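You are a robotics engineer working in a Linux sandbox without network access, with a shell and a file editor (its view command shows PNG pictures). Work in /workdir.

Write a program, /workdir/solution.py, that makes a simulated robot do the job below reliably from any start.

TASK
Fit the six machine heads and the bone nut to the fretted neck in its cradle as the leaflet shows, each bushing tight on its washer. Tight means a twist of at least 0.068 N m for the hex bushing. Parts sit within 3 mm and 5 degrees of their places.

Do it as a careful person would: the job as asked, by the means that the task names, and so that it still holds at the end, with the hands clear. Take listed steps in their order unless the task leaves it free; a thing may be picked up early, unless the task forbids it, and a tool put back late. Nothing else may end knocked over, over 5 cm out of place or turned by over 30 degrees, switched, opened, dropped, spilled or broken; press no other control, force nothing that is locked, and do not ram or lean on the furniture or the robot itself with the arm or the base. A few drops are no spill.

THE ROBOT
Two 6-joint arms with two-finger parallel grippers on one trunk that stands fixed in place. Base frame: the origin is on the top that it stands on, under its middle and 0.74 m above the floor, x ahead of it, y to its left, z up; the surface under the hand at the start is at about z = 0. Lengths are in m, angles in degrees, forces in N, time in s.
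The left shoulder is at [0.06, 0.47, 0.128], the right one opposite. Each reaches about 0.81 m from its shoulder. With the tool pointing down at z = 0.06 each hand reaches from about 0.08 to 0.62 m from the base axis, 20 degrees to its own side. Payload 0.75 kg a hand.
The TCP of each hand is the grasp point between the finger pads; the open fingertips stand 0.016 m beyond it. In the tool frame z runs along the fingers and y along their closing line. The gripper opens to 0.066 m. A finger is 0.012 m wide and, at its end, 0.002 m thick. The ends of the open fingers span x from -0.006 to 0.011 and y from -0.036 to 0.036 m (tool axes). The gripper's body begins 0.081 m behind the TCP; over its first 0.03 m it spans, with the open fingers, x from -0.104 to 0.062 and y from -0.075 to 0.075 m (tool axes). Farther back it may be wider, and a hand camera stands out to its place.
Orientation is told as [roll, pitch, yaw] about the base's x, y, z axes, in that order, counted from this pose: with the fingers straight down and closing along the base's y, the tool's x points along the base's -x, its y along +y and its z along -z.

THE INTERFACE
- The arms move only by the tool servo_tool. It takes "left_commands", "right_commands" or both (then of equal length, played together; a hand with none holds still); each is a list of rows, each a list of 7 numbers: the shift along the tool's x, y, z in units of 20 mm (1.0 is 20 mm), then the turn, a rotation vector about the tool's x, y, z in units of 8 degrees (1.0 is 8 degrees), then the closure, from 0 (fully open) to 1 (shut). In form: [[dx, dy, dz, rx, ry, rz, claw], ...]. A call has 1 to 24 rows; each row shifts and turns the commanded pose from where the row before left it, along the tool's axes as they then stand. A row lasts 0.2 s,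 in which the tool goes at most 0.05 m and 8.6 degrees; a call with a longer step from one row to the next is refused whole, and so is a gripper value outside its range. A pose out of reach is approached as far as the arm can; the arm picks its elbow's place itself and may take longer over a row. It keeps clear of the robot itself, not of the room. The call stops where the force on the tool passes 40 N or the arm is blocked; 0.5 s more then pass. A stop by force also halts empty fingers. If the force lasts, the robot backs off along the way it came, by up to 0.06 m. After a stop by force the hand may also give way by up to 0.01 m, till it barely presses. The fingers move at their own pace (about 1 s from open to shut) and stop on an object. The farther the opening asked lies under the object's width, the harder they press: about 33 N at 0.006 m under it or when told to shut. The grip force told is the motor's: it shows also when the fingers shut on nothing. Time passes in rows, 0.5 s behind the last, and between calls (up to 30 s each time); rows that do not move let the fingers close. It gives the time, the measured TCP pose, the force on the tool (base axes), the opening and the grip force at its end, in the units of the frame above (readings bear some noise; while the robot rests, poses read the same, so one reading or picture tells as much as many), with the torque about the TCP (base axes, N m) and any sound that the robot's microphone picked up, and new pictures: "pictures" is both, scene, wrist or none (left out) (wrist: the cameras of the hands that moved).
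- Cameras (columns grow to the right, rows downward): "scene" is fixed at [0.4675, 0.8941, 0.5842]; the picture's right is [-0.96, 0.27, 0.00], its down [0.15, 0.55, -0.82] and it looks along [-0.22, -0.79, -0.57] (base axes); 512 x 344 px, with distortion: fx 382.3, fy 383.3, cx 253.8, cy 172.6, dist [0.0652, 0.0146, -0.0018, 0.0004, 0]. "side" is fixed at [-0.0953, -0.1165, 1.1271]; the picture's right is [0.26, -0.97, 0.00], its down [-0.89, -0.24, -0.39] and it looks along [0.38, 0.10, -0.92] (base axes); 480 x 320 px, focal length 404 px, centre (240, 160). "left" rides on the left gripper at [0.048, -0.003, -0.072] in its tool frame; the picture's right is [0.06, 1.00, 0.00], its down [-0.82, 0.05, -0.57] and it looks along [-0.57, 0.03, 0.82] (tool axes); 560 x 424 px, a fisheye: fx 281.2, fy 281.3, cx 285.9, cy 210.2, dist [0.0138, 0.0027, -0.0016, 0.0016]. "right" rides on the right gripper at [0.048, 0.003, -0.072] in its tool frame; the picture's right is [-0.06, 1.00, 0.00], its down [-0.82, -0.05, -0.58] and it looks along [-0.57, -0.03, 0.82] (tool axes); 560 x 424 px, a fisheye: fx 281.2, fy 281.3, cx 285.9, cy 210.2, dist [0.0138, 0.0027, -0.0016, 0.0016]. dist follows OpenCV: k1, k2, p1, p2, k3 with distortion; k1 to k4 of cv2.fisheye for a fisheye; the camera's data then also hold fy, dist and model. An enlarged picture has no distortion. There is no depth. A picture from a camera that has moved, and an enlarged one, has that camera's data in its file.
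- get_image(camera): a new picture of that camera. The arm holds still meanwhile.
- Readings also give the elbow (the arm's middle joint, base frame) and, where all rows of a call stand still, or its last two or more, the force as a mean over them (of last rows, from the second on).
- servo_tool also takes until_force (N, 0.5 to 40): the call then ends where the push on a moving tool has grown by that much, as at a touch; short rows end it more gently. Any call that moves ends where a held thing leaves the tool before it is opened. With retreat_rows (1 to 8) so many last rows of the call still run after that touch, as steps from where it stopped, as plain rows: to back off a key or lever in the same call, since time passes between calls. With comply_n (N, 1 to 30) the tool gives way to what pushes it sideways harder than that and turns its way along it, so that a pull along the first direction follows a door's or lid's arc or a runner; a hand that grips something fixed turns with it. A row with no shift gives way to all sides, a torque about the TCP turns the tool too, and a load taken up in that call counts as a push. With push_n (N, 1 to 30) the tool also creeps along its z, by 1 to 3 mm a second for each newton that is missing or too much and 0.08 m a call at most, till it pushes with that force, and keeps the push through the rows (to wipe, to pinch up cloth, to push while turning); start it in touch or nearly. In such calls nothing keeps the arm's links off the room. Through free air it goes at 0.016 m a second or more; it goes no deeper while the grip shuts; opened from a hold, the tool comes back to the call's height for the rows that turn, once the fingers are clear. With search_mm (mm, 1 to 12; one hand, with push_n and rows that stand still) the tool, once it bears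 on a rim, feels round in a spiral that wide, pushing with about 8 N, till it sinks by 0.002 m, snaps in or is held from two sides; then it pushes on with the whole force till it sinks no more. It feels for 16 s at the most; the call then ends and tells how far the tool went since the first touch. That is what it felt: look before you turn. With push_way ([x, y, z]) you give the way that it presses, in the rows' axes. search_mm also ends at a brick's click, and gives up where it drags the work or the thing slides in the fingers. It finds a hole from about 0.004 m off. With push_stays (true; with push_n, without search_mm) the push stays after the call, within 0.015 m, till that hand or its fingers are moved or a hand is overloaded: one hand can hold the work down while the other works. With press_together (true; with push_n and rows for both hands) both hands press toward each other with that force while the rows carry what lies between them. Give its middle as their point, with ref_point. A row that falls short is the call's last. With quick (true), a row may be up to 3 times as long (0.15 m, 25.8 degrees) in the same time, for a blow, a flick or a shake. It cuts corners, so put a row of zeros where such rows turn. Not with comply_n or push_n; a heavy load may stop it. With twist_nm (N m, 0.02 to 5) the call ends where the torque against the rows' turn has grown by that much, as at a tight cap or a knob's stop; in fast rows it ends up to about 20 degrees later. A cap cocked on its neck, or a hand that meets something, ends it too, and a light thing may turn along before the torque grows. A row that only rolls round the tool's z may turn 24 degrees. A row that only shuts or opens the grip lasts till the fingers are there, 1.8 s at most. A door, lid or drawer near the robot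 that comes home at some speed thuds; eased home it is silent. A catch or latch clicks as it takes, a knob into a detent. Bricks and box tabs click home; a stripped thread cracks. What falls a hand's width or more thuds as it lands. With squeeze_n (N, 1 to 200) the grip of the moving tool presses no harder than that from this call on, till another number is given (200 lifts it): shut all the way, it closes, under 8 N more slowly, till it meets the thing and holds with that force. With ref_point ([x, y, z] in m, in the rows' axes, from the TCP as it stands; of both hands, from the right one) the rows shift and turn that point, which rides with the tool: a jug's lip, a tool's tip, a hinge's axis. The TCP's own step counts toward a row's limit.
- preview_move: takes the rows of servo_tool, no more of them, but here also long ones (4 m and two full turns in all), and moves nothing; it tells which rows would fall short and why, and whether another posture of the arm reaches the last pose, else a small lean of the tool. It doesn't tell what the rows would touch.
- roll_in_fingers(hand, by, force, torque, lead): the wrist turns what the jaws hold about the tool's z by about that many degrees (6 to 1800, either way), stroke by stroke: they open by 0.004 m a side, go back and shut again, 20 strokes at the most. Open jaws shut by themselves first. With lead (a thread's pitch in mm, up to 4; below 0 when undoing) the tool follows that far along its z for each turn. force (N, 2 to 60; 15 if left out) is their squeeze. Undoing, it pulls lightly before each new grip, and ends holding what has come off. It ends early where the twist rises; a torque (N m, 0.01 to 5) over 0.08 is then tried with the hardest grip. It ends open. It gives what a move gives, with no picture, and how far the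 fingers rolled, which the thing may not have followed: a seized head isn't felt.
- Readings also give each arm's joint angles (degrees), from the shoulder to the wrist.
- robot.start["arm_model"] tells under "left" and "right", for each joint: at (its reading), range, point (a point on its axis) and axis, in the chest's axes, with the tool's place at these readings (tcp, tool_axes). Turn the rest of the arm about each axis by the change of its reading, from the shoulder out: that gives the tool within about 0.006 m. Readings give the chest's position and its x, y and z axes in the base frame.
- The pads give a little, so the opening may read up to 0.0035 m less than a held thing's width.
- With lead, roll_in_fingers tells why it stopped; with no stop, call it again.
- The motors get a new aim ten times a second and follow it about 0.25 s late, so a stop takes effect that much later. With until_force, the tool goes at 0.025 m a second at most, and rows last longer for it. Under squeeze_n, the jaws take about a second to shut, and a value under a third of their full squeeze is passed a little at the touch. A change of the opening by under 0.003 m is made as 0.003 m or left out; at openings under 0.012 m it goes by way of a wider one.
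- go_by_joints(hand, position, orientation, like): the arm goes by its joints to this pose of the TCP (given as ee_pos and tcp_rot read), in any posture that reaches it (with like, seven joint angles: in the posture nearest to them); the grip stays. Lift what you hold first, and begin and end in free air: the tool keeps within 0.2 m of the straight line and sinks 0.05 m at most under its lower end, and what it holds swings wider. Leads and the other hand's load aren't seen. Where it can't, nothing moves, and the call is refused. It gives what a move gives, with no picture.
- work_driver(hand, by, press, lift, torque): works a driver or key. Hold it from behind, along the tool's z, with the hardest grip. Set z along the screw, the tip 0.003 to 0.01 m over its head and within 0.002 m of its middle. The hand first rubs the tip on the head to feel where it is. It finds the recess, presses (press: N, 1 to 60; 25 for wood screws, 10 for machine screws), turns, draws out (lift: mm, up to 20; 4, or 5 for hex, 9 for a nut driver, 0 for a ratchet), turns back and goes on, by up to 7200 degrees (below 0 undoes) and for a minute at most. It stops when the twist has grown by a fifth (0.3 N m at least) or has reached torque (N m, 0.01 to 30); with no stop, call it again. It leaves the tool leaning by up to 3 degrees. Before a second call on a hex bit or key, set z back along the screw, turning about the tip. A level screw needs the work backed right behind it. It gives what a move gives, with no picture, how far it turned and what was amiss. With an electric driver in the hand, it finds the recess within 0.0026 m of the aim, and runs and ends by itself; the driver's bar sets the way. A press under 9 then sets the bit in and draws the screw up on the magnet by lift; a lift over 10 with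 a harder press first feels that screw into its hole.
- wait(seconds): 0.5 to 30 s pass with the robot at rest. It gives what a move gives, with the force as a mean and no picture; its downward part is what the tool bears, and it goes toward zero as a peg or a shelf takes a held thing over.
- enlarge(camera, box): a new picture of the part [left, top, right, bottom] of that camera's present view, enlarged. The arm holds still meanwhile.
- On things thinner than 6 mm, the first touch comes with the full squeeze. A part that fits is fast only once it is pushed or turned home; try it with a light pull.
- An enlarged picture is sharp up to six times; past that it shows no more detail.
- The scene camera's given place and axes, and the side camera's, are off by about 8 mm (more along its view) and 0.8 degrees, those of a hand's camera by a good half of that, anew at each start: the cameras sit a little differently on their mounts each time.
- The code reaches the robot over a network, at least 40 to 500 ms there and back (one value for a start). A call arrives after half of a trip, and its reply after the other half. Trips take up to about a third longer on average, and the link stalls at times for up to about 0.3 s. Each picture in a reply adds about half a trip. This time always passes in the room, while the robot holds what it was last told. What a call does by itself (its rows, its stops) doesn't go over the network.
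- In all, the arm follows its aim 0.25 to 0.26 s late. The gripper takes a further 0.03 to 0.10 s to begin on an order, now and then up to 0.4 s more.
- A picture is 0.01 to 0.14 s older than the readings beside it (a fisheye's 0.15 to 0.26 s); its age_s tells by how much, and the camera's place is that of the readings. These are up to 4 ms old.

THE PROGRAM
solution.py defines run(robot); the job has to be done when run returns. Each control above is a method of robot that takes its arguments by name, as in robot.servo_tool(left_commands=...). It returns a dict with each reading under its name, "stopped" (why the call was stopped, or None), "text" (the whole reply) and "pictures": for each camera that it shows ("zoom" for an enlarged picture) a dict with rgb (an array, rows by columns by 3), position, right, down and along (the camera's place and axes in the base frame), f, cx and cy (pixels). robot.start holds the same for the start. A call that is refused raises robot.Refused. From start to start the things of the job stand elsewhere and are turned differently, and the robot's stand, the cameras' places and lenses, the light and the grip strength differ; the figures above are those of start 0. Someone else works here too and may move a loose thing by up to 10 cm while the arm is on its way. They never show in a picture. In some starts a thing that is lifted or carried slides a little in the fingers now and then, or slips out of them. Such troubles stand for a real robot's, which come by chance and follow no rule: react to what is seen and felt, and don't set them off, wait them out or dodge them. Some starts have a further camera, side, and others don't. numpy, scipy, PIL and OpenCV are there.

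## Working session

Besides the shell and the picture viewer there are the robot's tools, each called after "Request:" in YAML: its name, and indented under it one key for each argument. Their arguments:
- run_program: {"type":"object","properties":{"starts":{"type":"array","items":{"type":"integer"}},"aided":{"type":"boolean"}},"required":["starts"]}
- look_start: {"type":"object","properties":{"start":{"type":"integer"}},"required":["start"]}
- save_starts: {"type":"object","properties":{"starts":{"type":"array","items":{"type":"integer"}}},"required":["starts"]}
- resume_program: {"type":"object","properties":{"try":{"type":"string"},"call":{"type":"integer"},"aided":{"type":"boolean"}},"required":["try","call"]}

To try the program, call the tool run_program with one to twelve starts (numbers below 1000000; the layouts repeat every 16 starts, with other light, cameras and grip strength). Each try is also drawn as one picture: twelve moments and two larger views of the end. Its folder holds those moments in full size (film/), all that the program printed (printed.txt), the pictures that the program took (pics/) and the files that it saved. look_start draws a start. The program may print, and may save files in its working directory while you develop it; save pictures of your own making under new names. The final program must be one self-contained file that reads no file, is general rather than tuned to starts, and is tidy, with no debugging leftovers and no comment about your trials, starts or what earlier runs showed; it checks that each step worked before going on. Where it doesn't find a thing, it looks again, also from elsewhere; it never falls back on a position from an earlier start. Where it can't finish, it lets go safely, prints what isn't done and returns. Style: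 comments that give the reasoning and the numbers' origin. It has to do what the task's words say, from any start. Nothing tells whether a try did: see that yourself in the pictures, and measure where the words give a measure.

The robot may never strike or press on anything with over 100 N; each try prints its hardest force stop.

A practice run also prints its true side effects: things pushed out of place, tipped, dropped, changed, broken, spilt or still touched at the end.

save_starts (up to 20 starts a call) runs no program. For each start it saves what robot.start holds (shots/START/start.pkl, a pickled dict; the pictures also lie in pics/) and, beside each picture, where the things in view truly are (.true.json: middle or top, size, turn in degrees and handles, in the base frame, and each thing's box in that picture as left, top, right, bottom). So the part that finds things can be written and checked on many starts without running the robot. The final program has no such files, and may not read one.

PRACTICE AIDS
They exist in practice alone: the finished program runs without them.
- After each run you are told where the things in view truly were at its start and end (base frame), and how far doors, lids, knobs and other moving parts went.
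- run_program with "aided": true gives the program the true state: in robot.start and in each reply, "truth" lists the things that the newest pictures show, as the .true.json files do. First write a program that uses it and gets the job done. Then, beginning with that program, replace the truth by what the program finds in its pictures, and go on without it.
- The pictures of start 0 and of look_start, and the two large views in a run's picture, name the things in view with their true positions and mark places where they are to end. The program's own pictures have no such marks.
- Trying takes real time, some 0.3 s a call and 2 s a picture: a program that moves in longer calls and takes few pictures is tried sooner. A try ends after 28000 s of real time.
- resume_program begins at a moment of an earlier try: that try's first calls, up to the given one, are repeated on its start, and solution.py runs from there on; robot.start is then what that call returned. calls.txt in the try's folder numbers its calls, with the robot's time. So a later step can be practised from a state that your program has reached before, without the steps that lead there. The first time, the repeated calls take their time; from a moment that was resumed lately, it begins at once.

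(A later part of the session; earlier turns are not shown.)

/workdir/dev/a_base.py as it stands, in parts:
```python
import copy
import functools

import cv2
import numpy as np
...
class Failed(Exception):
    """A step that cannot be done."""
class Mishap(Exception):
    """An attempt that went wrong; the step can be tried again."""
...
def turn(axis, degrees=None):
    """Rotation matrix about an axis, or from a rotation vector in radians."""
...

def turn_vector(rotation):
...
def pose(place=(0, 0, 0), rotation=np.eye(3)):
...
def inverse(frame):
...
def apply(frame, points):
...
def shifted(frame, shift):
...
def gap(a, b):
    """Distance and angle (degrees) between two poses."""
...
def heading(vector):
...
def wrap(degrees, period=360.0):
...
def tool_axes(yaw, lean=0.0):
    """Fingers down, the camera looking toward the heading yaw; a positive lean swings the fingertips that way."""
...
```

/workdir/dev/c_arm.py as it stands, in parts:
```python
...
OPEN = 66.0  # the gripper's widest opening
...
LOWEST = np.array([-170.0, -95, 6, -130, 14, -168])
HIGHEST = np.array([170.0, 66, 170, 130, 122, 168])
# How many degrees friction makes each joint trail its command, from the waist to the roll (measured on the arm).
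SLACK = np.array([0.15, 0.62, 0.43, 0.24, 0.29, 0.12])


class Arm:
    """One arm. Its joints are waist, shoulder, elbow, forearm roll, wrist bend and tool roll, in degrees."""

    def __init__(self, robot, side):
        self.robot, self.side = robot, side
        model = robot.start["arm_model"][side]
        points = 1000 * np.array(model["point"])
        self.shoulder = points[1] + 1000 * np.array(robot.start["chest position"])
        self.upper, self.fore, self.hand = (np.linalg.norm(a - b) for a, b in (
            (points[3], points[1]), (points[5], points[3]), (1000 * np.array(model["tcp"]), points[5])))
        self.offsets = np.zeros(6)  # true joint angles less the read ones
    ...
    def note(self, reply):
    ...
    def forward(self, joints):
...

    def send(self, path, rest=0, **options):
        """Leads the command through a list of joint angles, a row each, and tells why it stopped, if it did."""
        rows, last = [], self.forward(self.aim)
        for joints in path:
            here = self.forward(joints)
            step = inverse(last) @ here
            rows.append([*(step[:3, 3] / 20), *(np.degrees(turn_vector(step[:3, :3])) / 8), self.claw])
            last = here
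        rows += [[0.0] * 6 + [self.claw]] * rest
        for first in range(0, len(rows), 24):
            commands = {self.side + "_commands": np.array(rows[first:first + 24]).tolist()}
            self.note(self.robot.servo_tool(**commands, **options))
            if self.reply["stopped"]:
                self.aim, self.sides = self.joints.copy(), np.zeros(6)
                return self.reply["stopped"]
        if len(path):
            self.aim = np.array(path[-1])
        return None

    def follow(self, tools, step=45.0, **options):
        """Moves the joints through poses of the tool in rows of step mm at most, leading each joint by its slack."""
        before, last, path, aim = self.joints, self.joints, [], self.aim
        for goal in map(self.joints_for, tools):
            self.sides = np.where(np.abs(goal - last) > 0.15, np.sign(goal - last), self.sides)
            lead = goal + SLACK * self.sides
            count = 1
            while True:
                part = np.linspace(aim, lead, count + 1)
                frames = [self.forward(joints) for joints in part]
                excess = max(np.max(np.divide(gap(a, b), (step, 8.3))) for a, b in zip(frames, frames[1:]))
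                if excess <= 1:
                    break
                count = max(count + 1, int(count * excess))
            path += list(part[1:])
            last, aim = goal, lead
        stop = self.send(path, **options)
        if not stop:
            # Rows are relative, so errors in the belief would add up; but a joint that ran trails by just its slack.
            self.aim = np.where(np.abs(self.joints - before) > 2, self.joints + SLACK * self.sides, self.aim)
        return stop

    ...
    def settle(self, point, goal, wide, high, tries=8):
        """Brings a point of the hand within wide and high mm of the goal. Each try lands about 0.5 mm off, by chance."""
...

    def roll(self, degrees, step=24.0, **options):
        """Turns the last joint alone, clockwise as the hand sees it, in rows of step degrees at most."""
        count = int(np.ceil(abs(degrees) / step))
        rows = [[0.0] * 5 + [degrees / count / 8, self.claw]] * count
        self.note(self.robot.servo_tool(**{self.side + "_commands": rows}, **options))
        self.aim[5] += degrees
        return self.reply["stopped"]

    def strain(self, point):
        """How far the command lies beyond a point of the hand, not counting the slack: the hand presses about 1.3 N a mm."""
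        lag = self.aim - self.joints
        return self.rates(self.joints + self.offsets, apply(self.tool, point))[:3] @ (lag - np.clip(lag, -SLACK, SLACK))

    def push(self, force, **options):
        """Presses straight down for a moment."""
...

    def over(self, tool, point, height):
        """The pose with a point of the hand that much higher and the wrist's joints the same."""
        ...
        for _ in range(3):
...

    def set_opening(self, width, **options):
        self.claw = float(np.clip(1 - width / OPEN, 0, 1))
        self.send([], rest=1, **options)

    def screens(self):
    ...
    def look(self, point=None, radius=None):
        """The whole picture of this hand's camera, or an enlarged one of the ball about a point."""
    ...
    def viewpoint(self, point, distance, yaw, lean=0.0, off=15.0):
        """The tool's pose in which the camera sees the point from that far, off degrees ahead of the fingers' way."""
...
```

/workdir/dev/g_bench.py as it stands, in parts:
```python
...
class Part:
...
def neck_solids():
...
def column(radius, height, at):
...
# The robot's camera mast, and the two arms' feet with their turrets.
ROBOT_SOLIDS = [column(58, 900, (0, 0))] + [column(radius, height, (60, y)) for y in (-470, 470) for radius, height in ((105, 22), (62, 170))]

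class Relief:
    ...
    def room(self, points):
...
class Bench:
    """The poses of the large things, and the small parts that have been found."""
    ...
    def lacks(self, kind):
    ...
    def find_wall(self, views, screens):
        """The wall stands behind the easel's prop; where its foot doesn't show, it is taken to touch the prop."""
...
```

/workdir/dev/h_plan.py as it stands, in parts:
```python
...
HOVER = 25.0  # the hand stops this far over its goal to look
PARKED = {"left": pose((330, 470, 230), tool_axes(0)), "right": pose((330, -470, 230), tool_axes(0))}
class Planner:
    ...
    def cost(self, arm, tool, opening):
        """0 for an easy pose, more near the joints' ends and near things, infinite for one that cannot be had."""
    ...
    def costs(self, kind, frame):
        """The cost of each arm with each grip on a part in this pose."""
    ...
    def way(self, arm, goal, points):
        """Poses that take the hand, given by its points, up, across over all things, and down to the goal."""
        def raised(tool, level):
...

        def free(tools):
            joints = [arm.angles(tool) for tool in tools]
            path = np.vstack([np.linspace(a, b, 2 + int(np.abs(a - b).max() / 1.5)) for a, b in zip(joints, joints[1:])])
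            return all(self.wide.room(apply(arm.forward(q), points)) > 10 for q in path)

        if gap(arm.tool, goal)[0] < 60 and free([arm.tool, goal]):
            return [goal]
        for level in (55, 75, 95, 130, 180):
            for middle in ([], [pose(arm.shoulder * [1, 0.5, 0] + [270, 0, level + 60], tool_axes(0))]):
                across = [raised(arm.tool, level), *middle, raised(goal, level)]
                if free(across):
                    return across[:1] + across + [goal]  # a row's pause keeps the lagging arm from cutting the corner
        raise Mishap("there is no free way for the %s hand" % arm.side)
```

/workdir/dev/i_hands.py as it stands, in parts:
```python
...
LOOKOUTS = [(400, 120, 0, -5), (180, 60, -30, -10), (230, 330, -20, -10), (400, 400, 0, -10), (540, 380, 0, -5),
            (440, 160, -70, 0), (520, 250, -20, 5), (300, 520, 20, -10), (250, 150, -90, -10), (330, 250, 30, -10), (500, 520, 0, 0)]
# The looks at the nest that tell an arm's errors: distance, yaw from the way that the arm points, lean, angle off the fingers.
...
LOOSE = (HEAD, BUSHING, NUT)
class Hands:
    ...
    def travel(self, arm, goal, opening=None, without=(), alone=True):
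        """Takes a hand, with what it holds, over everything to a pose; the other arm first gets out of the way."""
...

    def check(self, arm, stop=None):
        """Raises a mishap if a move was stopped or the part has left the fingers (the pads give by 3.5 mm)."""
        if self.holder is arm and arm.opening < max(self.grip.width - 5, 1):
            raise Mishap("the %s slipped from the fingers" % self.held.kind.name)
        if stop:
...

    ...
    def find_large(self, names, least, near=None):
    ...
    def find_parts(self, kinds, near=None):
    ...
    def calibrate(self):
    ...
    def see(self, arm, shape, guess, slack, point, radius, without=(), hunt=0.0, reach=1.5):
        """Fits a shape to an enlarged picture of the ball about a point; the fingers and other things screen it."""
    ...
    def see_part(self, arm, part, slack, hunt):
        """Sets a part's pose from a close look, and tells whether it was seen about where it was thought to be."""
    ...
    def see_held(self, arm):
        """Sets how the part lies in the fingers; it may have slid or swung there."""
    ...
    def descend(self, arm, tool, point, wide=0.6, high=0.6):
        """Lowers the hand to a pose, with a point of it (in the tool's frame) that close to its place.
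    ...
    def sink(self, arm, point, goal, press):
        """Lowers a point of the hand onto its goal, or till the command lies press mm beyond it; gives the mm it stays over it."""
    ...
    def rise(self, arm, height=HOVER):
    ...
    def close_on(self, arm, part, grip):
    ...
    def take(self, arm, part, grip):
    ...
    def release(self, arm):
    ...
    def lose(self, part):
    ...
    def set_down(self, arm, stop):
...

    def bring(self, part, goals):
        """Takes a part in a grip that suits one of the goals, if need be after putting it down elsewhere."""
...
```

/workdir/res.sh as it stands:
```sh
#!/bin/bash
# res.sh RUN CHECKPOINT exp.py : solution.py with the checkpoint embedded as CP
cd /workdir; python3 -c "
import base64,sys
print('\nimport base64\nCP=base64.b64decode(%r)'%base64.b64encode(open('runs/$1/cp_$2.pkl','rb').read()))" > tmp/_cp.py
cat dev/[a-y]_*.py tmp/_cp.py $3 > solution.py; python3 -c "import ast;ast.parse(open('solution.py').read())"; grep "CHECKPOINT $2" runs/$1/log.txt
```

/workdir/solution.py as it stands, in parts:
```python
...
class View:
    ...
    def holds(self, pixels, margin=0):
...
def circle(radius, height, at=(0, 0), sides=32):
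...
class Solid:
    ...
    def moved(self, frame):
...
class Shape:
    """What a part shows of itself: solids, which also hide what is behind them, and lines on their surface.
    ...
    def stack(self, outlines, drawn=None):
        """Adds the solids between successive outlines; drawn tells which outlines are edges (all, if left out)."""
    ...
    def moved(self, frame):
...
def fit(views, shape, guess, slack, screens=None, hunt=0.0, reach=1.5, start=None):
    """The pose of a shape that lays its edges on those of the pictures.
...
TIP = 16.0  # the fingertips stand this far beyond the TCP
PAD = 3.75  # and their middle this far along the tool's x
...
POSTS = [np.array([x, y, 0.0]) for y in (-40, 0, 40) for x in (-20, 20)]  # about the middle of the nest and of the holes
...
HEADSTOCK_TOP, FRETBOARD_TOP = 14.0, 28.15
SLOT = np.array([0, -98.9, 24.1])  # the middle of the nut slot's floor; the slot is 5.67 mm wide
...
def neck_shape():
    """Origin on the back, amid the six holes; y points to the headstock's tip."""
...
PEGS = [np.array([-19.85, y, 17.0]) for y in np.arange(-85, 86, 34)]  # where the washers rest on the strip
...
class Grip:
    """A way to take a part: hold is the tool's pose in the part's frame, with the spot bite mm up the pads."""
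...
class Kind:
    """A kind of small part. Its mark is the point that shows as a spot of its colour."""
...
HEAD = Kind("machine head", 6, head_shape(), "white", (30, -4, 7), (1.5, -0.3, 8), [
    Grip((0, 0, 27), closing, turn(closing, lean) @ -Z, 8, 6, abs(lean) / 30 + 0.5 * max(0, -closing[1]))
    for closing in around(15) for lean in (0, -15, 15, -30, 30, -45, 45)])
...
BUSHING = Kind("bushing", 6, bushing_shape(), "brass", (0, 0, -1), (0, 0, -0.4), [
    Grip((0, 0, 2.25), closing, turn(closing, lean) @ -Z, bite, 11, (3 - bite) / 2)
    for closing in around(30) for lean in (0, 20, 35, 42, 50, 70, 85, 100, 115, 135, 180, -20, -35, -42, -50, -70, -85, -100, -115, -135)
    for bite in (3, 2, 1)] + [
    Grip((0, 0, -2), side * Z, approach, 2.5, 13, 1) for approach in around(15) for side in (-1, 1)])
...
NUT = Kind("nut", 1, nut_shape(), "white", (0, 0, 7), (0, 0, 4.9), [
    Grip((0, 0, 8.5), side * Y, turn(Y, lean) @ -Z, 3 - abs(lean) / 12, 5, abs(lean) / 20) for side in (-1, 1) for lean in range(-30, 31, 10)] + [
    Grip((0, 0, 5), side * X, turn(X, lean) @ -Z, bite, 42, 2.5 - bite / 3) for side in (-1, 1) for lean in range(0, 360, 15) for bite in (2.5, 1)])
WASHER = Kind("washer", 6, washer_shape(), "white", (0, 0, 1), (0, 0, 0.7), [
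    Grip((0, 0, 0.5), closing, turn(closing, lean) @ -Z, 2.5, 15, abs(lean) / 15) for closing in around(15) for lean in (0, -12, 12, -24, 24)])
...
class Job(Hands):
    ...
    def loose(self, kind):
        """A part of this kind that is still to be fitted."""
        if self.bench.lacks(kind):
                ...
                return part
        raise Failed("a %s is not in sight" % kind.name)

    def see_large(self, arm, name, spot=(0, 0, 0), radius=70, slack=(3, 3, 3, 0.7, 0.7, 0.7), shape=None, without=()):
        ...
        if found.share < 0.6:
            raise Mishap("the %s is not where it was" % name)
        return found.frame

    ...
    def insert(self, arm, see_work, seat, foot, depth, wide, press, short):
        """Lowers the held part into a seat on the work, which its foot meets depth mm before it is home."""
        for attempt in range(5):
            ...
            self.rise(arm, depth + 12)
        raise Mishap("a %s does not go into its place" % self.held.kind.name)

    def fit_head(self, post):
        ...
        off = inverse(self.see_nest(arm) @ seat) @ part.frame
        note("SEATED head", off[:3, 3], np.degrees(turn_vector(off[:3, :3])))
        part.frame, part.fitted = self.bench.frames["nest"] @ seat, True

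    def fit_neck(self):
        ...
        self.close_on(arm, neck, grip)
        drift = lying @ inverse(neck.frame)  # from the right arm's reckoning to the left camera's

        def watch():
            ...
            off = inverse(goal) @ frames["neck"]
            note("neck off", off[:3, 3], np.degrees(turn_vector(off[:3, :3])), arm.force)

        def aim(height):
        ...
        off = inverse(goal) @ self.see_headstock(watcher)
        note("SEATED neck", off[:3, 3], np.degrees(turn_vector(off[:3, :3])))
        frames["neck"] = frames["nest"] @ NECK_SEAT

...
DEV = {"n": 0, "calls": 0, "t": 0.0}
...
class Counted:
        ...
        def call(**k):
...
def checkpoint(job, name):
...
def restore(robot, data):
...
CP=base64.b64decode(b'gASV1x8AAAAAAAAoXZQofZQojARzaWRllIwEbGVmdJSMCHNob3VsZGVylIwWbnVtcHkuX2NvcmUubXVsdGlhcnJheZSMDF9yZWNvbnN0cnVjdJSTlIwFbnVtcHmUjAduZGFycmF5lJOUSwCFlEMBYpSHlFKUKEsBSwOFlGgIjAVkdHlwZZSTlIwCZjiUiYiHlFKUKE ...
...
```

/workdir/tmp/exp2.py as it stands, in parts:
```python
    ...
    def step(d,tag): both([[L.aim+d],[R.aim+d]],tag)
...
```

```bash
cd /workdir; python3 - <<'E'
p='dev/c_arm.py'; s=open(p).read()
a=s.index('    def send('); b=s.index('    def follow(')
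s=s[:a]+'''    def call(self, rows, **options):
        """Plays rows of six numbers with the present claw, and tells why they stopped, if they did."""
        commands = {self.side + "_commands": [[*map(float, row), self.claw] for row in rows]}
        self.note(self.robot.servo_tool(**commands, **options))
        if self.reply["stopped"] or "push_n" in options:
            self.aim, self.sides = self.joints.copy(), np.zeros(6)
        return self.reply["stopped"]

    def send(self, path, rest=0, **options):
        """Leads the command through a list of joint angles, a row each, and then rests for some rows."""
        frames = [self.forward(joints) for joints in [self.aim, *path]]
        steps = [inverse(a) @ b for a, b in zip(frames, frames[1:])]
        rows = [np.r_[step[:3, 3] / 20, np.degrees(turn_vector(step[:3, :3])) / 8] for step in steps] + [STILL] * rest
        for first in range(0, len(rows), 24):
            stop = self.call(rows[first:first + 24], **options)
            if stop:
                return stop
        self.aim = np.array([self.aim, *path][-1])
        return None

'''+s[b:]
a=s.index('    def roll('); b=s.index('    def strain(')
s=s[:a]+'''    def roll(self, degrees, **options):
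        """Turns the last joint alone, clockwise as the hand sees it; such a row may turn 24 degrees."""
        count = 1 + int(abs(degrees) / 24)
        self.aim[5] += degrees
        return self.call([[0, 0, 0, 0, 0, degrees / count / 8]] * count, **options)

    def twist(self):
        """The torque in N m with which the hand turns something clockwise."""
        return -np.dot(self.reply[self.side + "_ft_torque"], self.read[:3, 2])

'''+s[b:]
a=s.index('    def push('); b=s.index('    def over(')
s=s[:a]+'''    def push(self, force):
        """Presses straight down for a moment."""
        return self.call([STILL] * 4, push_n=force, push_way=(-self.tool[2, :3]).tolist())

'''+s[b:]
s=s.replace('''    def set_opening(self, width, **options):
        self.claw = float(np.clip(1 - width / OPEN, 0, 1))
        self.send([], rest=1, **options)
''','''    def set_opening(self, width, squeeze=200):
        self.claw = float(np.clip(1 - width / OPEN, 0, 1))
        self.call([STILL], squeeze_n=squeeze)
''')
s=s.replace('''SLACK = np''','''SLACK = np''').replace('''

class Arm:''','''STILL = np.zeros(6)


class Arm:''',1)
s=s.replace("0.12])\nSTILL","0.12])\nSTILL")
open(p,'w').write(s)

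p='dev/h_plan.py'; s=open(p).read()
s=s.replace('''        def free(tools):''','''        def free(tools, relief):''').replace("self.wide.room(apply(arm.forward(q), points)) > 10","relief.room(apply(arm.forward(q), points)) > 10")
s=s.replace("free([arm.tool, goal])","free([arm.tool, goal], self.wide)")
s=s.replace('''        for level in (55, 75, 95, 130, 180):
            for middle in ([], [pose(arm.shoulder * [1, 0.5, 0] + [270, 0, level + 60], tool_axes(0))]):
                across = [raised(arm.tool, level), *middle, raised(goal, level)]
                if free(across):
                    return across[:1] + across + [goal]  # a row's pause keeps the lagging arm from cutting the corner
''','''        for relief, level in itertools.product((self.wide, self.tight), (55, 75, 95, 130, 180)):
            for middle in ([], [pose(arm.shoulder * [1, 0.5, 0] + [270, 0, level + 60], tool_axes(0))]):
                across = [raised(arm.tool, level), *middle, raised(goal, level)]
                if free(across, relief):
                    return across[:1] + across + [goal]  # a row's pause keeps the lagging arm from cutting the corner
''')
open(p,'w').write(s)
p='dev/a_base.py'; s=open(p).read(); s=s.replace("import functools\n","import functools\nimport itertools\n"); open(p,'w').write(s)
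p='dev/g_bench.py'; s=open(p).read(); s=s.replace("column(58, 900","column(68, 900"); open(p,'w').write(s)
p='dev/i_hands.py'; s=open(p).read()
s=s.replace("(250, 150, -90, -10), (330, 250, 30, -10), (500, 520, 0, 0)]","(250, 150, -90, -10), (330, 250, 30, -10), (500, 520, 0, 0),\n            (170, 260, -110, -10), (290, 420, 170, 0)]")
open(p,'w').write(s)
E
sed -n 1,16p dev/c_arm.py
cat > dev/j_job.py <<'E'


# ---------------------------------------------------------------- the job

POCKET_DEPTH = 5.0
NECK_SEAT = pose(Z * (11 - POCKET_DEPTH))  # the headstock lies on the 11 mm housings
POST_TOP = 29.0  # over the neck's back, as are the following heights
WASHER_TOP = HEADSTOCK_TOP + 1.5
BUSHING_START = 21.7  # the hex's underside when the thread, of 1 mm pitch, just meets the head's
NECK = Kind("neck", 1, Shape(neck_solids()) + neck_shape(), None, (0, 0, 0), (0, -260, 14), [
    Grip((0, y, 23), side * X, -Z, 11, 46.5, abs(y + 268) / 15) for y in (-268, -280, -250) for side in (-1, 1)])
POST_TOPS = sum((Shape().stack([circle(radius, height, post) for radius, height in (
    (3, 16), (3, 21.9), (2.25, 24), (3, 26), (3, 27.6), (2, POST_TOP))], drawn=[5]) for post in POSTS), Shape())
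FINGERTIPS = np.array([0, 0, TIP])  # on the wrist's axis


class Job(Hands):
    def survey(self):
        self.calibrate()
        self.bench.find_wall(*self.find_large(["neck", "strip", "leaflet"], 5))
        self.bench.parts += [Part(WASHER, self.bench.frames["strip"] @ pose(peg)) for peg in PEGS]
        self.find_parts(LOOSE)

    def attempt(self, step, *arguments):
        for _ in range(4):
            try:
                return step(*arguments)
            except Mishap as mishap:
                note("MISHAP", mishap)
                reason = mishap
                self.recover()
        raise Failed(reason)

    def loose(self, kind):
        """A part of this kind that is still to be fitted."""
        if self.held:
            return self.held
        if self.bench.lacks(kind):
            self.find_parts([kind], self.last_seen)
        for part in self.bench.parts:
            if part.kind is kind and not part.fitted:
                return part
        raise Failed("a %s is not in sight" % kind.name)

    def see_large(self, arm, name, spot=(0, 0, 0), radius=70, slack=(3, 3, 3, 0.7, 0.7, 0.7), shape=None, without=()):
        frame = self.bench.frames[name]
        found = self.see(arm, shape or Bench.SHAPES[name], frame, slack, apply(frame, spot), radius, [name, *without], hunt=8)
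        if found.share < 0.6:
            raise Mishap("the %s is not where it was" % name)
        return found.frame

    def see_nest(self, arm):
        return self.see_large(arm, "nest")

    def see_neck(self, arm, spot, radius=65, shape=Bench.SHAPES["neck"] + POST_TOPS, slack=(3, 3, 3, 0.7, 0.7, 0.7)):
        """The pose of the neck on the heads, whose posts stand within 0.3 mm of the middle of its holes."""
        return self.see_large(arm, "neck", spot, radius, slack, shape, [part for part in self.bench.parts if part.kind is HEAD])

    def insert(self, arm, see_work, seat, foot, depth, wide, press, short):
        """Lowers the held part into a seat on the work, which its foot meets depth mm before it is home."""
        for attempt in range(5):
            self.see_held(arm)
            goal = see_work(arm) @ seat
            tool, point = goal @ self.hold, apply(inverse(self.hold), foot)
            self.descend(arm, arm.over(tool, point, depth + 1.5), point, wide, 0.8)
            if self.sink(arm, point, apply(goal, foot), press) < short:
                return goal
            self.rise(arm, depth + 12)
        raise Mishap("a %s does not go into its place" % self.held.kind.name)

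    def fetch(self, part, work, seats, height):
        """Takes a part and holds it that high over the one of the seats on the work that suits the arms best."""
        frame = self.bench.frames[work]
        arm, goal = self.bring(part, [frame @ seat for seat in seats])
        self.travel(arm, shifted(goal @ self.hold, Z * height))
        return arm, inverse(frame) @ goal

    def press(self, spot, force):
        """Presses on a spot of the neck with shut fingers, and tells which arm did it."""
        planner = self.planner()
        tools = [self.bench.frames["neck"] @ pose(spot, tool_axes(yaw, lean)) @ pose([-PAD, 0, -TIP])
                 for yaw in (0, 90, 180, 270) for lean in (0, 15, 30)]
        arm, tool = min(itertools.product(self.arms, tools), key=lambda way: planner.cost(way[0], shifted(way[1], Z * 5), 0) + way[1][2, 2])
        self.travel(arm, shifted(tool, Z * HOVER), 20)
        tool = self.see_neck(arm, spot, shape=Bench.SHAPES["neck"], slack=(3, 3, 5, 0.7, 0.7, 0.7)) @ inverse(self.bench.frames["neck"]) @ tool
        arm.set_opening(0)
        self.descend(arm, shifted(tool, Z * 3), np.array([PAD, 0, TIP]), 0.7, 1.2)
        self.check(arm, arm.push(force))
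        note("pressed", apply(arm.tool, [PAD, 0, TIP]) - apply(tool, [PAD, 0, TIP]), arm.force)
        self.rise(arm)
        arm.set_opening(OPEN)
        return arm

    def fit_head(self, post):
        part = self.loose(HEAD)
        arm, seat = self.fetch(part, "nest", [pose(post - Z * POCKET_DEPTH, turn(Z, 0 if post[0] > 0 else 180))], POCKET_DEPTH + 14)
        goal = self.insert(arm, self.see_nest, seat, (0, 0, 0), POCKET_DEPTH, 0.45, 3.0, 2.5)
        self.release(arm)
        part.frame = goal
        self.see_part(arm, part, (2, 2, 2, 5, 5, 5), 4)
        off = inverse(self.see_nest(arm) @ seat) @ part.frame
        note("SEATED head", off[:3, 3], np.degrees(turn_vector(off[:3, :3])))
        part.frame, part.fitted = self.bench.frames["nest"] @ seat, True

    def fit_neck(self):
        """The right hand carries the neck by its middle, and the left camera guides its holes onto the posts."""
        frames, watcher, arm = self.bench.frames, self.left, self.right
        planner, goal = self.planner("neck"), frames["nest"] @ NECK_SEAT
        grip = NECK.grips[np.argmin((planner.costs(NECK, frames["neck"]) + planner.costs(NECK, goal))[1])]
        self.travel(watcher, watcher.viewpoint(apply(goal, [0, 0, 30]), 230, -75, 15, 15), OPEN)
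        self.travel(arm, shifted(frames["neck"] @ grip.hold, Z * 40), grip.gape + 4, alone=False)
        goal = self.see_nest(watcher) @ NECK_SEAT
        lying = self.see_large(watcher, "neck", (0, -10, 14), 95)
        neck = Part(NECK, self.see_large(arm, "neck", grip.spot, 50, (3, 3, 3, 0.5, 0.5, 1)))
        self.close_on(arm, neck, grip)
        drift = lying @ inverse(neck.frame)  # from the right arm's reckoning to the left camera's

        def watch():
            frames["neck"] = drift @ arm.tool @ inverse(self.hold)
            frames["neck"] = self.see_large(watcher, "neck", (0, -10, 14), 95, (6, 6, 10, 2, 2, 2))
            self.hold = inverse(frames["neck"]) @ drift @ arm.tool
            off = inverse(goal) @ frames["neck"]
            note("neck off", off[:3, 3], np.degrees(turn_vector(off[:3, :3])), arm.force)
            return np.linalg.norm(apply(off, POSTS)[:, :2] - np.array(POSTS)[:, :2], axis=1).max(), gap(off, pose())[1]

        def move(frame, height):
            self.check(arm, arm.follow([inverse(drift) @ shifted(frame, Z * height) @ self.hold], step=12))
            return watch()

        for frame, height in ((lying, 25), (lying, 80), (goal, 50), (goal, 42)):
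            move(frame, height)
        for tries in range(8):
            miss, angle = move(goal, 35 + 3 * (tries % 2))
            if miss > 1.3:
                self.check(arm, arm.settle(inverse(self.hold)[:3, 3], apply(inverse(drift) @ goal, Z * 34), 0.7, 2, 4))
                miss, angle = watch()
            if miss < 1.3 + 0.1 * tries and angle < 1 + 0.1 * tries:
                break
        else:
            raise Mishap("the neck's holes do not come over the posts")
        for height in (27, 20, 12, 5, -1):
            move(goal, height)
        self.release(arm)
        frames["neck"] = goal

    def seat_neck(self):
        """The holes are only 0.3 mm wider than the heads' collars, so the neck may hang on them till it is pressed."""
        arm = self.press((0, 20, HEADSTOCK_TOP), 10)
        self.travel(arm, arm.viewpoint(apply(self.bench.frames["neck"], Z * HEADSTOCK_TOP), 170, -60, 25, 20))
        neck, posts = (self.see_neck(arm, Z * HEADSTOCK_TOP, shape=shape, slack=(3, 3, 5, 0.7, 0.7, 0.7)) for shape in (Bench.SHAPES["neck"], POST_TOPS))
        off = inverse(posts) @ neck
        note("SEATED neck", off[:3, 3], np.degrees(turn_vector(off[:3, :3])), "from nest", (inverse(self.bench.frames["neck"]) @ neck)[:3, 3])
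        if off[2, 3] > 2:
            raise Mishap("the neck does not lie on the heads")

    def see_on_post(self, arm, part, post, heights, play):
        """Sets the pose of a part that sits on a post at about one of the heights; gives its pose on the neck, if it shows."""
        neck = self.see_neck(arm, post + Z * HEADSTOCK_TOP)
        view = arm.look(apply(neck, post + Z * (np.mean(heights) + 1)), 14)
        screens = arm.screens() + (POST_TOPS + Shape(neck_solids()[:1])).moved(neck).solids * (part.kind is BUSHING) + POST_TOPS.moved(neck).solids
        found = max((fit([view], part.kind.shape, neck @ pose(post + Z * height, turn(Z, yaw)), (play, play, 1, 2, 2, 15), [screens])
                     for height in heights for yaw in ((0, 20, 40) if part.kind is BUSHING else (0,))), key=lambda one: one.share)
        off = inverse(neck) @ found.frame
        note("ON POST", part.kind.name, found.share, off[:3, 3] - post, np.degrees(turn_vector(off[:3, :3])), view=view, items=[(part.kind.shape, found.frame)], screens=screens)
        if found.share < 0.6:
            raise Mishap("a %s does not show on its post" % part.kind.name)
        part.frame = found.frame
        return off

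    def put_over_post(self, part, post, height, foot, step):
        """Threads a part onto a post, down to a height at which the fingers still clear the headstock, and lets it slide on."""
        depth = POST_TOP - height - foot
        arm, seat = self.fetch(part, "neck", [pose(post + Z * height, turn(Z, yaw)) for yaw in range(0, 360, step)], depth + 12)
        self.insert(arm, lambda arm: self.see_neck(arm, post + Z * HEADSTOCK_TOP), seat, (0, 0, foot), depth, 0.5, 3.0, 4.0)
        self.release(arm)
        return arm

    def fit_washer(self, post):
        part = self.loose(WASHER)
        arm = self.put_over_post(part, post, HEADSTOCK_TOP + 4.5, 0, 30)
        self.see_on_post(arm, part, post, [HEADSTOCK_TOP], 1.0)
        part.fitted = True

    def fit_bushing(self, post):
        part = self.loose(BUSHING)
        arm = self.put_over_post(part, post, 27, -8.45, 15)
        self.see_on_post(arm, part, post, [BUSHING_START, BUSHING_START + 2], 0.3)
        part.fitted = True
        return part

    def tighten(self, part, post):
        """Runs a bushing down in strokes of the wrist with a light grip, and draws it tight in small steps."""
        arm, snug = self.left, False
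        axes = self.bench.frames["neck"][:3, :3] @ tool_axes(heading(part.frame[:3, 3] - arm.shoulder))
        self.travel(arm, pose(part.frame[:3, 3] + Z * (TIP + 15), axes), 18, [part])
        height = self.see_on_post(arm, part, post, np.arange(WASHER_TOP, 25, 2), 0.3)[2, 3]
        self.descend(arm, pose(part.frame[:3, 3] + Z * (TIP + 1), axes), FINGERTIPS, 0.8, 0.8)
        for _ in range(16):
            flats = wrap(heading(arm.tool[:3, 0]) - heading(part.frame[:3, 0]), 60)
            self.check(arm, arm.roll(flats - 60 * np.floor((arm.joints[5] + flats - LOWEST[5]) / 60)))
            height = self.see_on_post(arm, part, post, [max(height, WASHER_TOP)], 0.3)[2, 3]
            self.check(arm, arm.settle(FINGERTIPS, part.frame[:3, 3] + Z * 1.0, 0.8, 0.6, 4))
            if snug and height < WASHER_TOP + 1.5:
                arm.set_opening(0)
                twists = []
                while len(twists) < 25 and (len(twists) < 3 or np.mean(twists[-3:]) < 0.15):
                    self.check(arm, arm.roll(4))
                    twists.append(arm.twist())
                note("twists", np.array(twists), arm.force)
                arm.set_opening(18)
                if len(twists) < 25:
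                    self.rise(arm)
                    self.see_on_post(arm, part, post, [WASHER_TOP], 0.3)
                    return
            else:
                arm.set_opening(0, 10)
                before = arm.joints[5]
                snug = bool(arm.roll(min(300, HIGHEST[5] - before), twist_nm=0.05))
                note("stroke", arm.joints[5] - before, arm.opening, arm.twist(), arm.force, apply(arm.tool, FINGERTIPS) - part.frame[:3, 3])
                height -= (arm.joints[5] - before) / 360
                arm.set_opening(18)
        self.rise(arm)
        raise Mishap("a bushing does not come tight")

    def fit_nut(self):
        part, depth = self.loose(NUT), FRETBOARD_TOP - SLOT[2]
        arm, seat = self.fetch(part, "neck", [pose(SLOT, turn(Z, yaw)) for yaw in (0, 180)], depth + 12)
        goal = self.insert(arm, lambda arm: self.see_neck(arm, SLOT, 45), seat, (0, 0, 0), depth, 0.3, 3.0, 2.2)
        self.release(arm)
        part.frame = goal
        self.see_part(arm, part, (2, 2, 2, 5, 5, 5), 4)
        off = inverse(self.see_neck(arm, SLOT, 45) @ seat) @ part.frame
        note("SEATED nut", off[:3, 3], np.degrees(turn_vector(off[:3, :3])))
        part.fitted = True
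        arm = self.press(SLOT + Z * 10, 10)
        self.see_part(arm, part, (2, 2, 2, 5, 5, 5), 4)
        off = inverse(self.see_neck(arm, SLOT, 45) @ seat) @ part.frame
        note("SEATED nut", off[:3, 3], np.degrees(turn_vector(off[:3, :3])))

    def assemble(self, done=0):
        if done < 1:
            self.survey()
            checkpoint(self, "survey")
        if done < 2:
            for post in POSTS:
                self.attempt(self.fit_head, post)
            checkpoint(self, "heads")
        if done < 3:
            self.attempt(self.fit_neck)
            self.attempt(self.seat_neck)
            checkpoint(self, "neck")
        if done < 4:
            for post in POSTS:
                self.attempt(self.fit_washer, post)
            checkpoint(self, "washers")
        if done < 5:
            for post in POSTS:
                self.attempt(self.tighten, self.attempt(self.fit_bushing, post), post)
            checkpoint(self, "bushings")
        self.attempt(self.fit_nut)
        for arm in self.arms:
            self.travel(arm, PARKED[arm.side], OPEN, alone=False)
        print("done")
E
python3 - <<'E'
p='/workdir/dev/i_hands.py'; s=open(p).read()
a=s.index('    def bring(')
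s=s[:a]+'''    def recover(self):
        """After a mishap: gets the hands off the work, and forgets the place of a part that has fallen."""
        arm = self.holder
        if arm and not self.holds(arm):
            self.held.frame = arm.tool @ inverse(self.hold)
            note("LOST", self.held.kind.name, self.held.frame[:3, 3], view=arm.look())
            if self.held.kind is NECK:
                raise Failed("the neck fell")
            self.lose(self.held)
            self.held = self.holder = None
        for arm in self.arms:
            if arm.tool[2, 3] < 110:
                arm.follow([shifted(arm.tool, Z * height) for height in (4, 10, 18, 25)])

    def bring(self, part, goals):
        """Takes a part in a grip that suits one of the goals, if need be after putting it down elsewhere."""
        if self.held:
            planner = self.planner()
            return self.holder, min(goals, key=lambda goal: planner.cost(self.holder, goal @ self.hold, self.grip.gape))
        for _ in range(4):
            arm, grip, goal = self.planner(part).move(part, goals)
            self.take(arm, part, grip)
            if any(goal is one for one in goals):
                return arm, goal
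            self.set_down(arm, goal)
        raise Mishap("no grip on a %s suits its place" % part.kind.name)
'''
s=s.replace('''    def check(self, arm, stop=None):
        """Raises a mishap if a move was stopped or the part has left the fingers (the pads give by 3.5 mm)."""
        if self.holder is arm and arm.opening < max(self.grip.width - 5, 1):
''','''    def holds(self, arm):
        """Whether the part is still between the fingers, whose pads give by up to 3.5 mm."""
        return arm.opening > max(self.grip.width - 5, 1)

    def check(self, arm, stop=None):
        if self.holder is arm and not self.holds(arm):
''')
open(p,'w').write(s)
E
cat > tmp/full.py <<'E'


def run(robot):
    job = Job(Counted(robot)); DEV['arms'] = job.arms
    try:
        job.assemble()
    except (Failed, Mishap) as e: note('FAILED', e); print(e)
E
cat > tmp/from.py <<'E'


def run(robot):
    job = restore(Counted(robot), CP); DEV['arms'] = job.arms
    if job.bench.lacks(WASHER) == 6: job.bench.parts += [Part(WASHER, job.bench.frames["strip"] @ pose(peg)) for peg in PEGS]
    try:
        job.assemble(DONE)
    except (Failed, Mishap) as e: note('FAILED', e); print(e)
E
cat > from.sh <<'E'
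#!/bin/bash
# from.sh RUN CHECKPOINT
cd /workdir; case $2 in survey) n=1;; heads) n=2;; neck) n=3;; washers) n=4;; bushings) n=5;; esac
sed "s/DONE/$n/" tmp/from.py > tmp/_from.py; ./res.sh $1 $2 tmp/_from.py
E
chmod +x from.sh; ./from.sh 013_start13 heads; python3 -m pyflakes solution.py 2>/dev/null | head; python3 -c "exec(open('solution.py').read())"
```

```text
# ---------------------------------------------------------------- the arms

OPEN = 66.0  # the gripper's widest opening
ELBOW_LEAD = np.degrees(np.arctan2(60, 300))  # the elbow stands 60 mm ahead of the upper arm's 300 mm line
# The joints' ranges with some degrees to spare. The wrist only bends down, and keeps off its straight, singular pose.
LOWEST = np.array([-170.0, -95, 6, -130, 14, -168])
HIGHEST = np.array([170.0, 66, 170, 130, 122, 168])
# How many degrees friction makes each joint trail its command, from the waist to the roll (measured on the arm).
SLACK = np.array([0.15, 0.62, 0.43, 0.24, 0.29, 0.12])
STILL = np.zeros(6)


class Arm:
    """One arm. Its joints are waist, shoulder, elbow, forearm roll, wrist bend and tool roll, in degrees."""
[326 363] CHECKPOINT heads
```

```bash
cd /workdir; python3 - <<'E'
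p='/workdir/dev/j_job.py'; s=open(p).read()
s=s.replace("arm.roll(min(300, HIGHEST[5] - before), twist_nm=0.05)","arm.roll(HIGHEST[5] - before, twist_nm=0.05)")
s=s.replace('''                height -= (arm.joints[5] - before) / 360
''','''                height -= (arm.joints[5] - before) / 360
                part.frame = part.frame @ pose(rotation=turn(Z, before - arm.joints[5]))
''')
open(p,'w').write(s)
E
./from.sh 013_start13 heads
```

```text
[326 363] CHECKPOINT heads
```

Request:
resume_program:
  try: "013_start13"
  call: 326

```text
start 13: the program ran to its end; ended at 1760 s after 1248 calls; force stops 2, the hardest at 42 N; side effects: tn bush2 is still touched; picture: runs/020_start13/film.png
truly, at the start (base frame, m): fretted maple neck middle [0.433, -0.301, 0.014], turned -90.0 degrees; slotted bone nut middle [0.395, 0.068, 0.005], turned -81.0 degrees; machine head middle [0.171, 0.339, 0.02], turned -167.0 degrees; dished washer middle [0.457, 0.355, 0.018], turned -90.0 degrees; machine head middle [0.6, 0.324, 0.02], turned -179.0 degrees; dished washer middle [0.457, 0.321, 0.018], turned -90.0 degrees; machine head middle [0.285, 0.403, 0.02], turned -9.0 degrees; dished washer middle [0.457, 0.287, 0.018], turned -90.0 degrees; machine head middle [0.373, 0.435, 0.02], turned 65.0 degrees; dished washer middle [0.457, 0.253, 0.018], turned -90.0 degrees; machine head middle [0.473, 0.101, 0.02], turned -48.0 degrees; dished washer middle [0.457, 0.219, 0.018], turned -90.0 degrees; machine head middle [0.356, 0.213, 0.02], turned -168.0 degrees; dished washer middle [0.457, 0.185, 0.018], turned -90.0 degrees; hex bushing middle [0.27, 0.181, 0.005], turned 138.0 degrees; hex bushing middle [0.389, 0.145, 0.005], turned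 95.0 degrees
truly, at the end (base frame, m): fretted maple neck middle [0.297, -0.199, 0.047], turned -90.0 degrees; slotted bone nut middle [0.395, 0.068, 0.005], turned -81.0 degrees; machine head middle [0.265, 0.088, 0.042], turned 90.0 degrees; machine head middle [0.331, 0.084, 0.042], turned -90.0 degrees; machine head middle [0.265, 0.048, 0.042], turned 89.0 degrees; machine head middle [0.33, 0.044, 0.042], turned -94.0 degrees; machine head middle [0.33, 0.004, 0.042], turned -94.0 degrees; machine head middle [0.264, 0.009, 0.042], turned 88.0 degrees; hex bushing middle [0.33, 0.329, 0.032], turned -65.0 degrees; bushing board middle [0.476, 0.268, 0.01], turned -90.0 degrees; red nut driver middle [0.534, -0.35, 0.031], turned -56.0 degrees; neck cradle middle [0.297, -0.196, 0.023], turned -90.0 degrees
a move was stopped: stopped in row 1 (left hand): the force on the tool passed its limit at 40 N (the readings are from after the stop); the commanded pose is now the measured one
```

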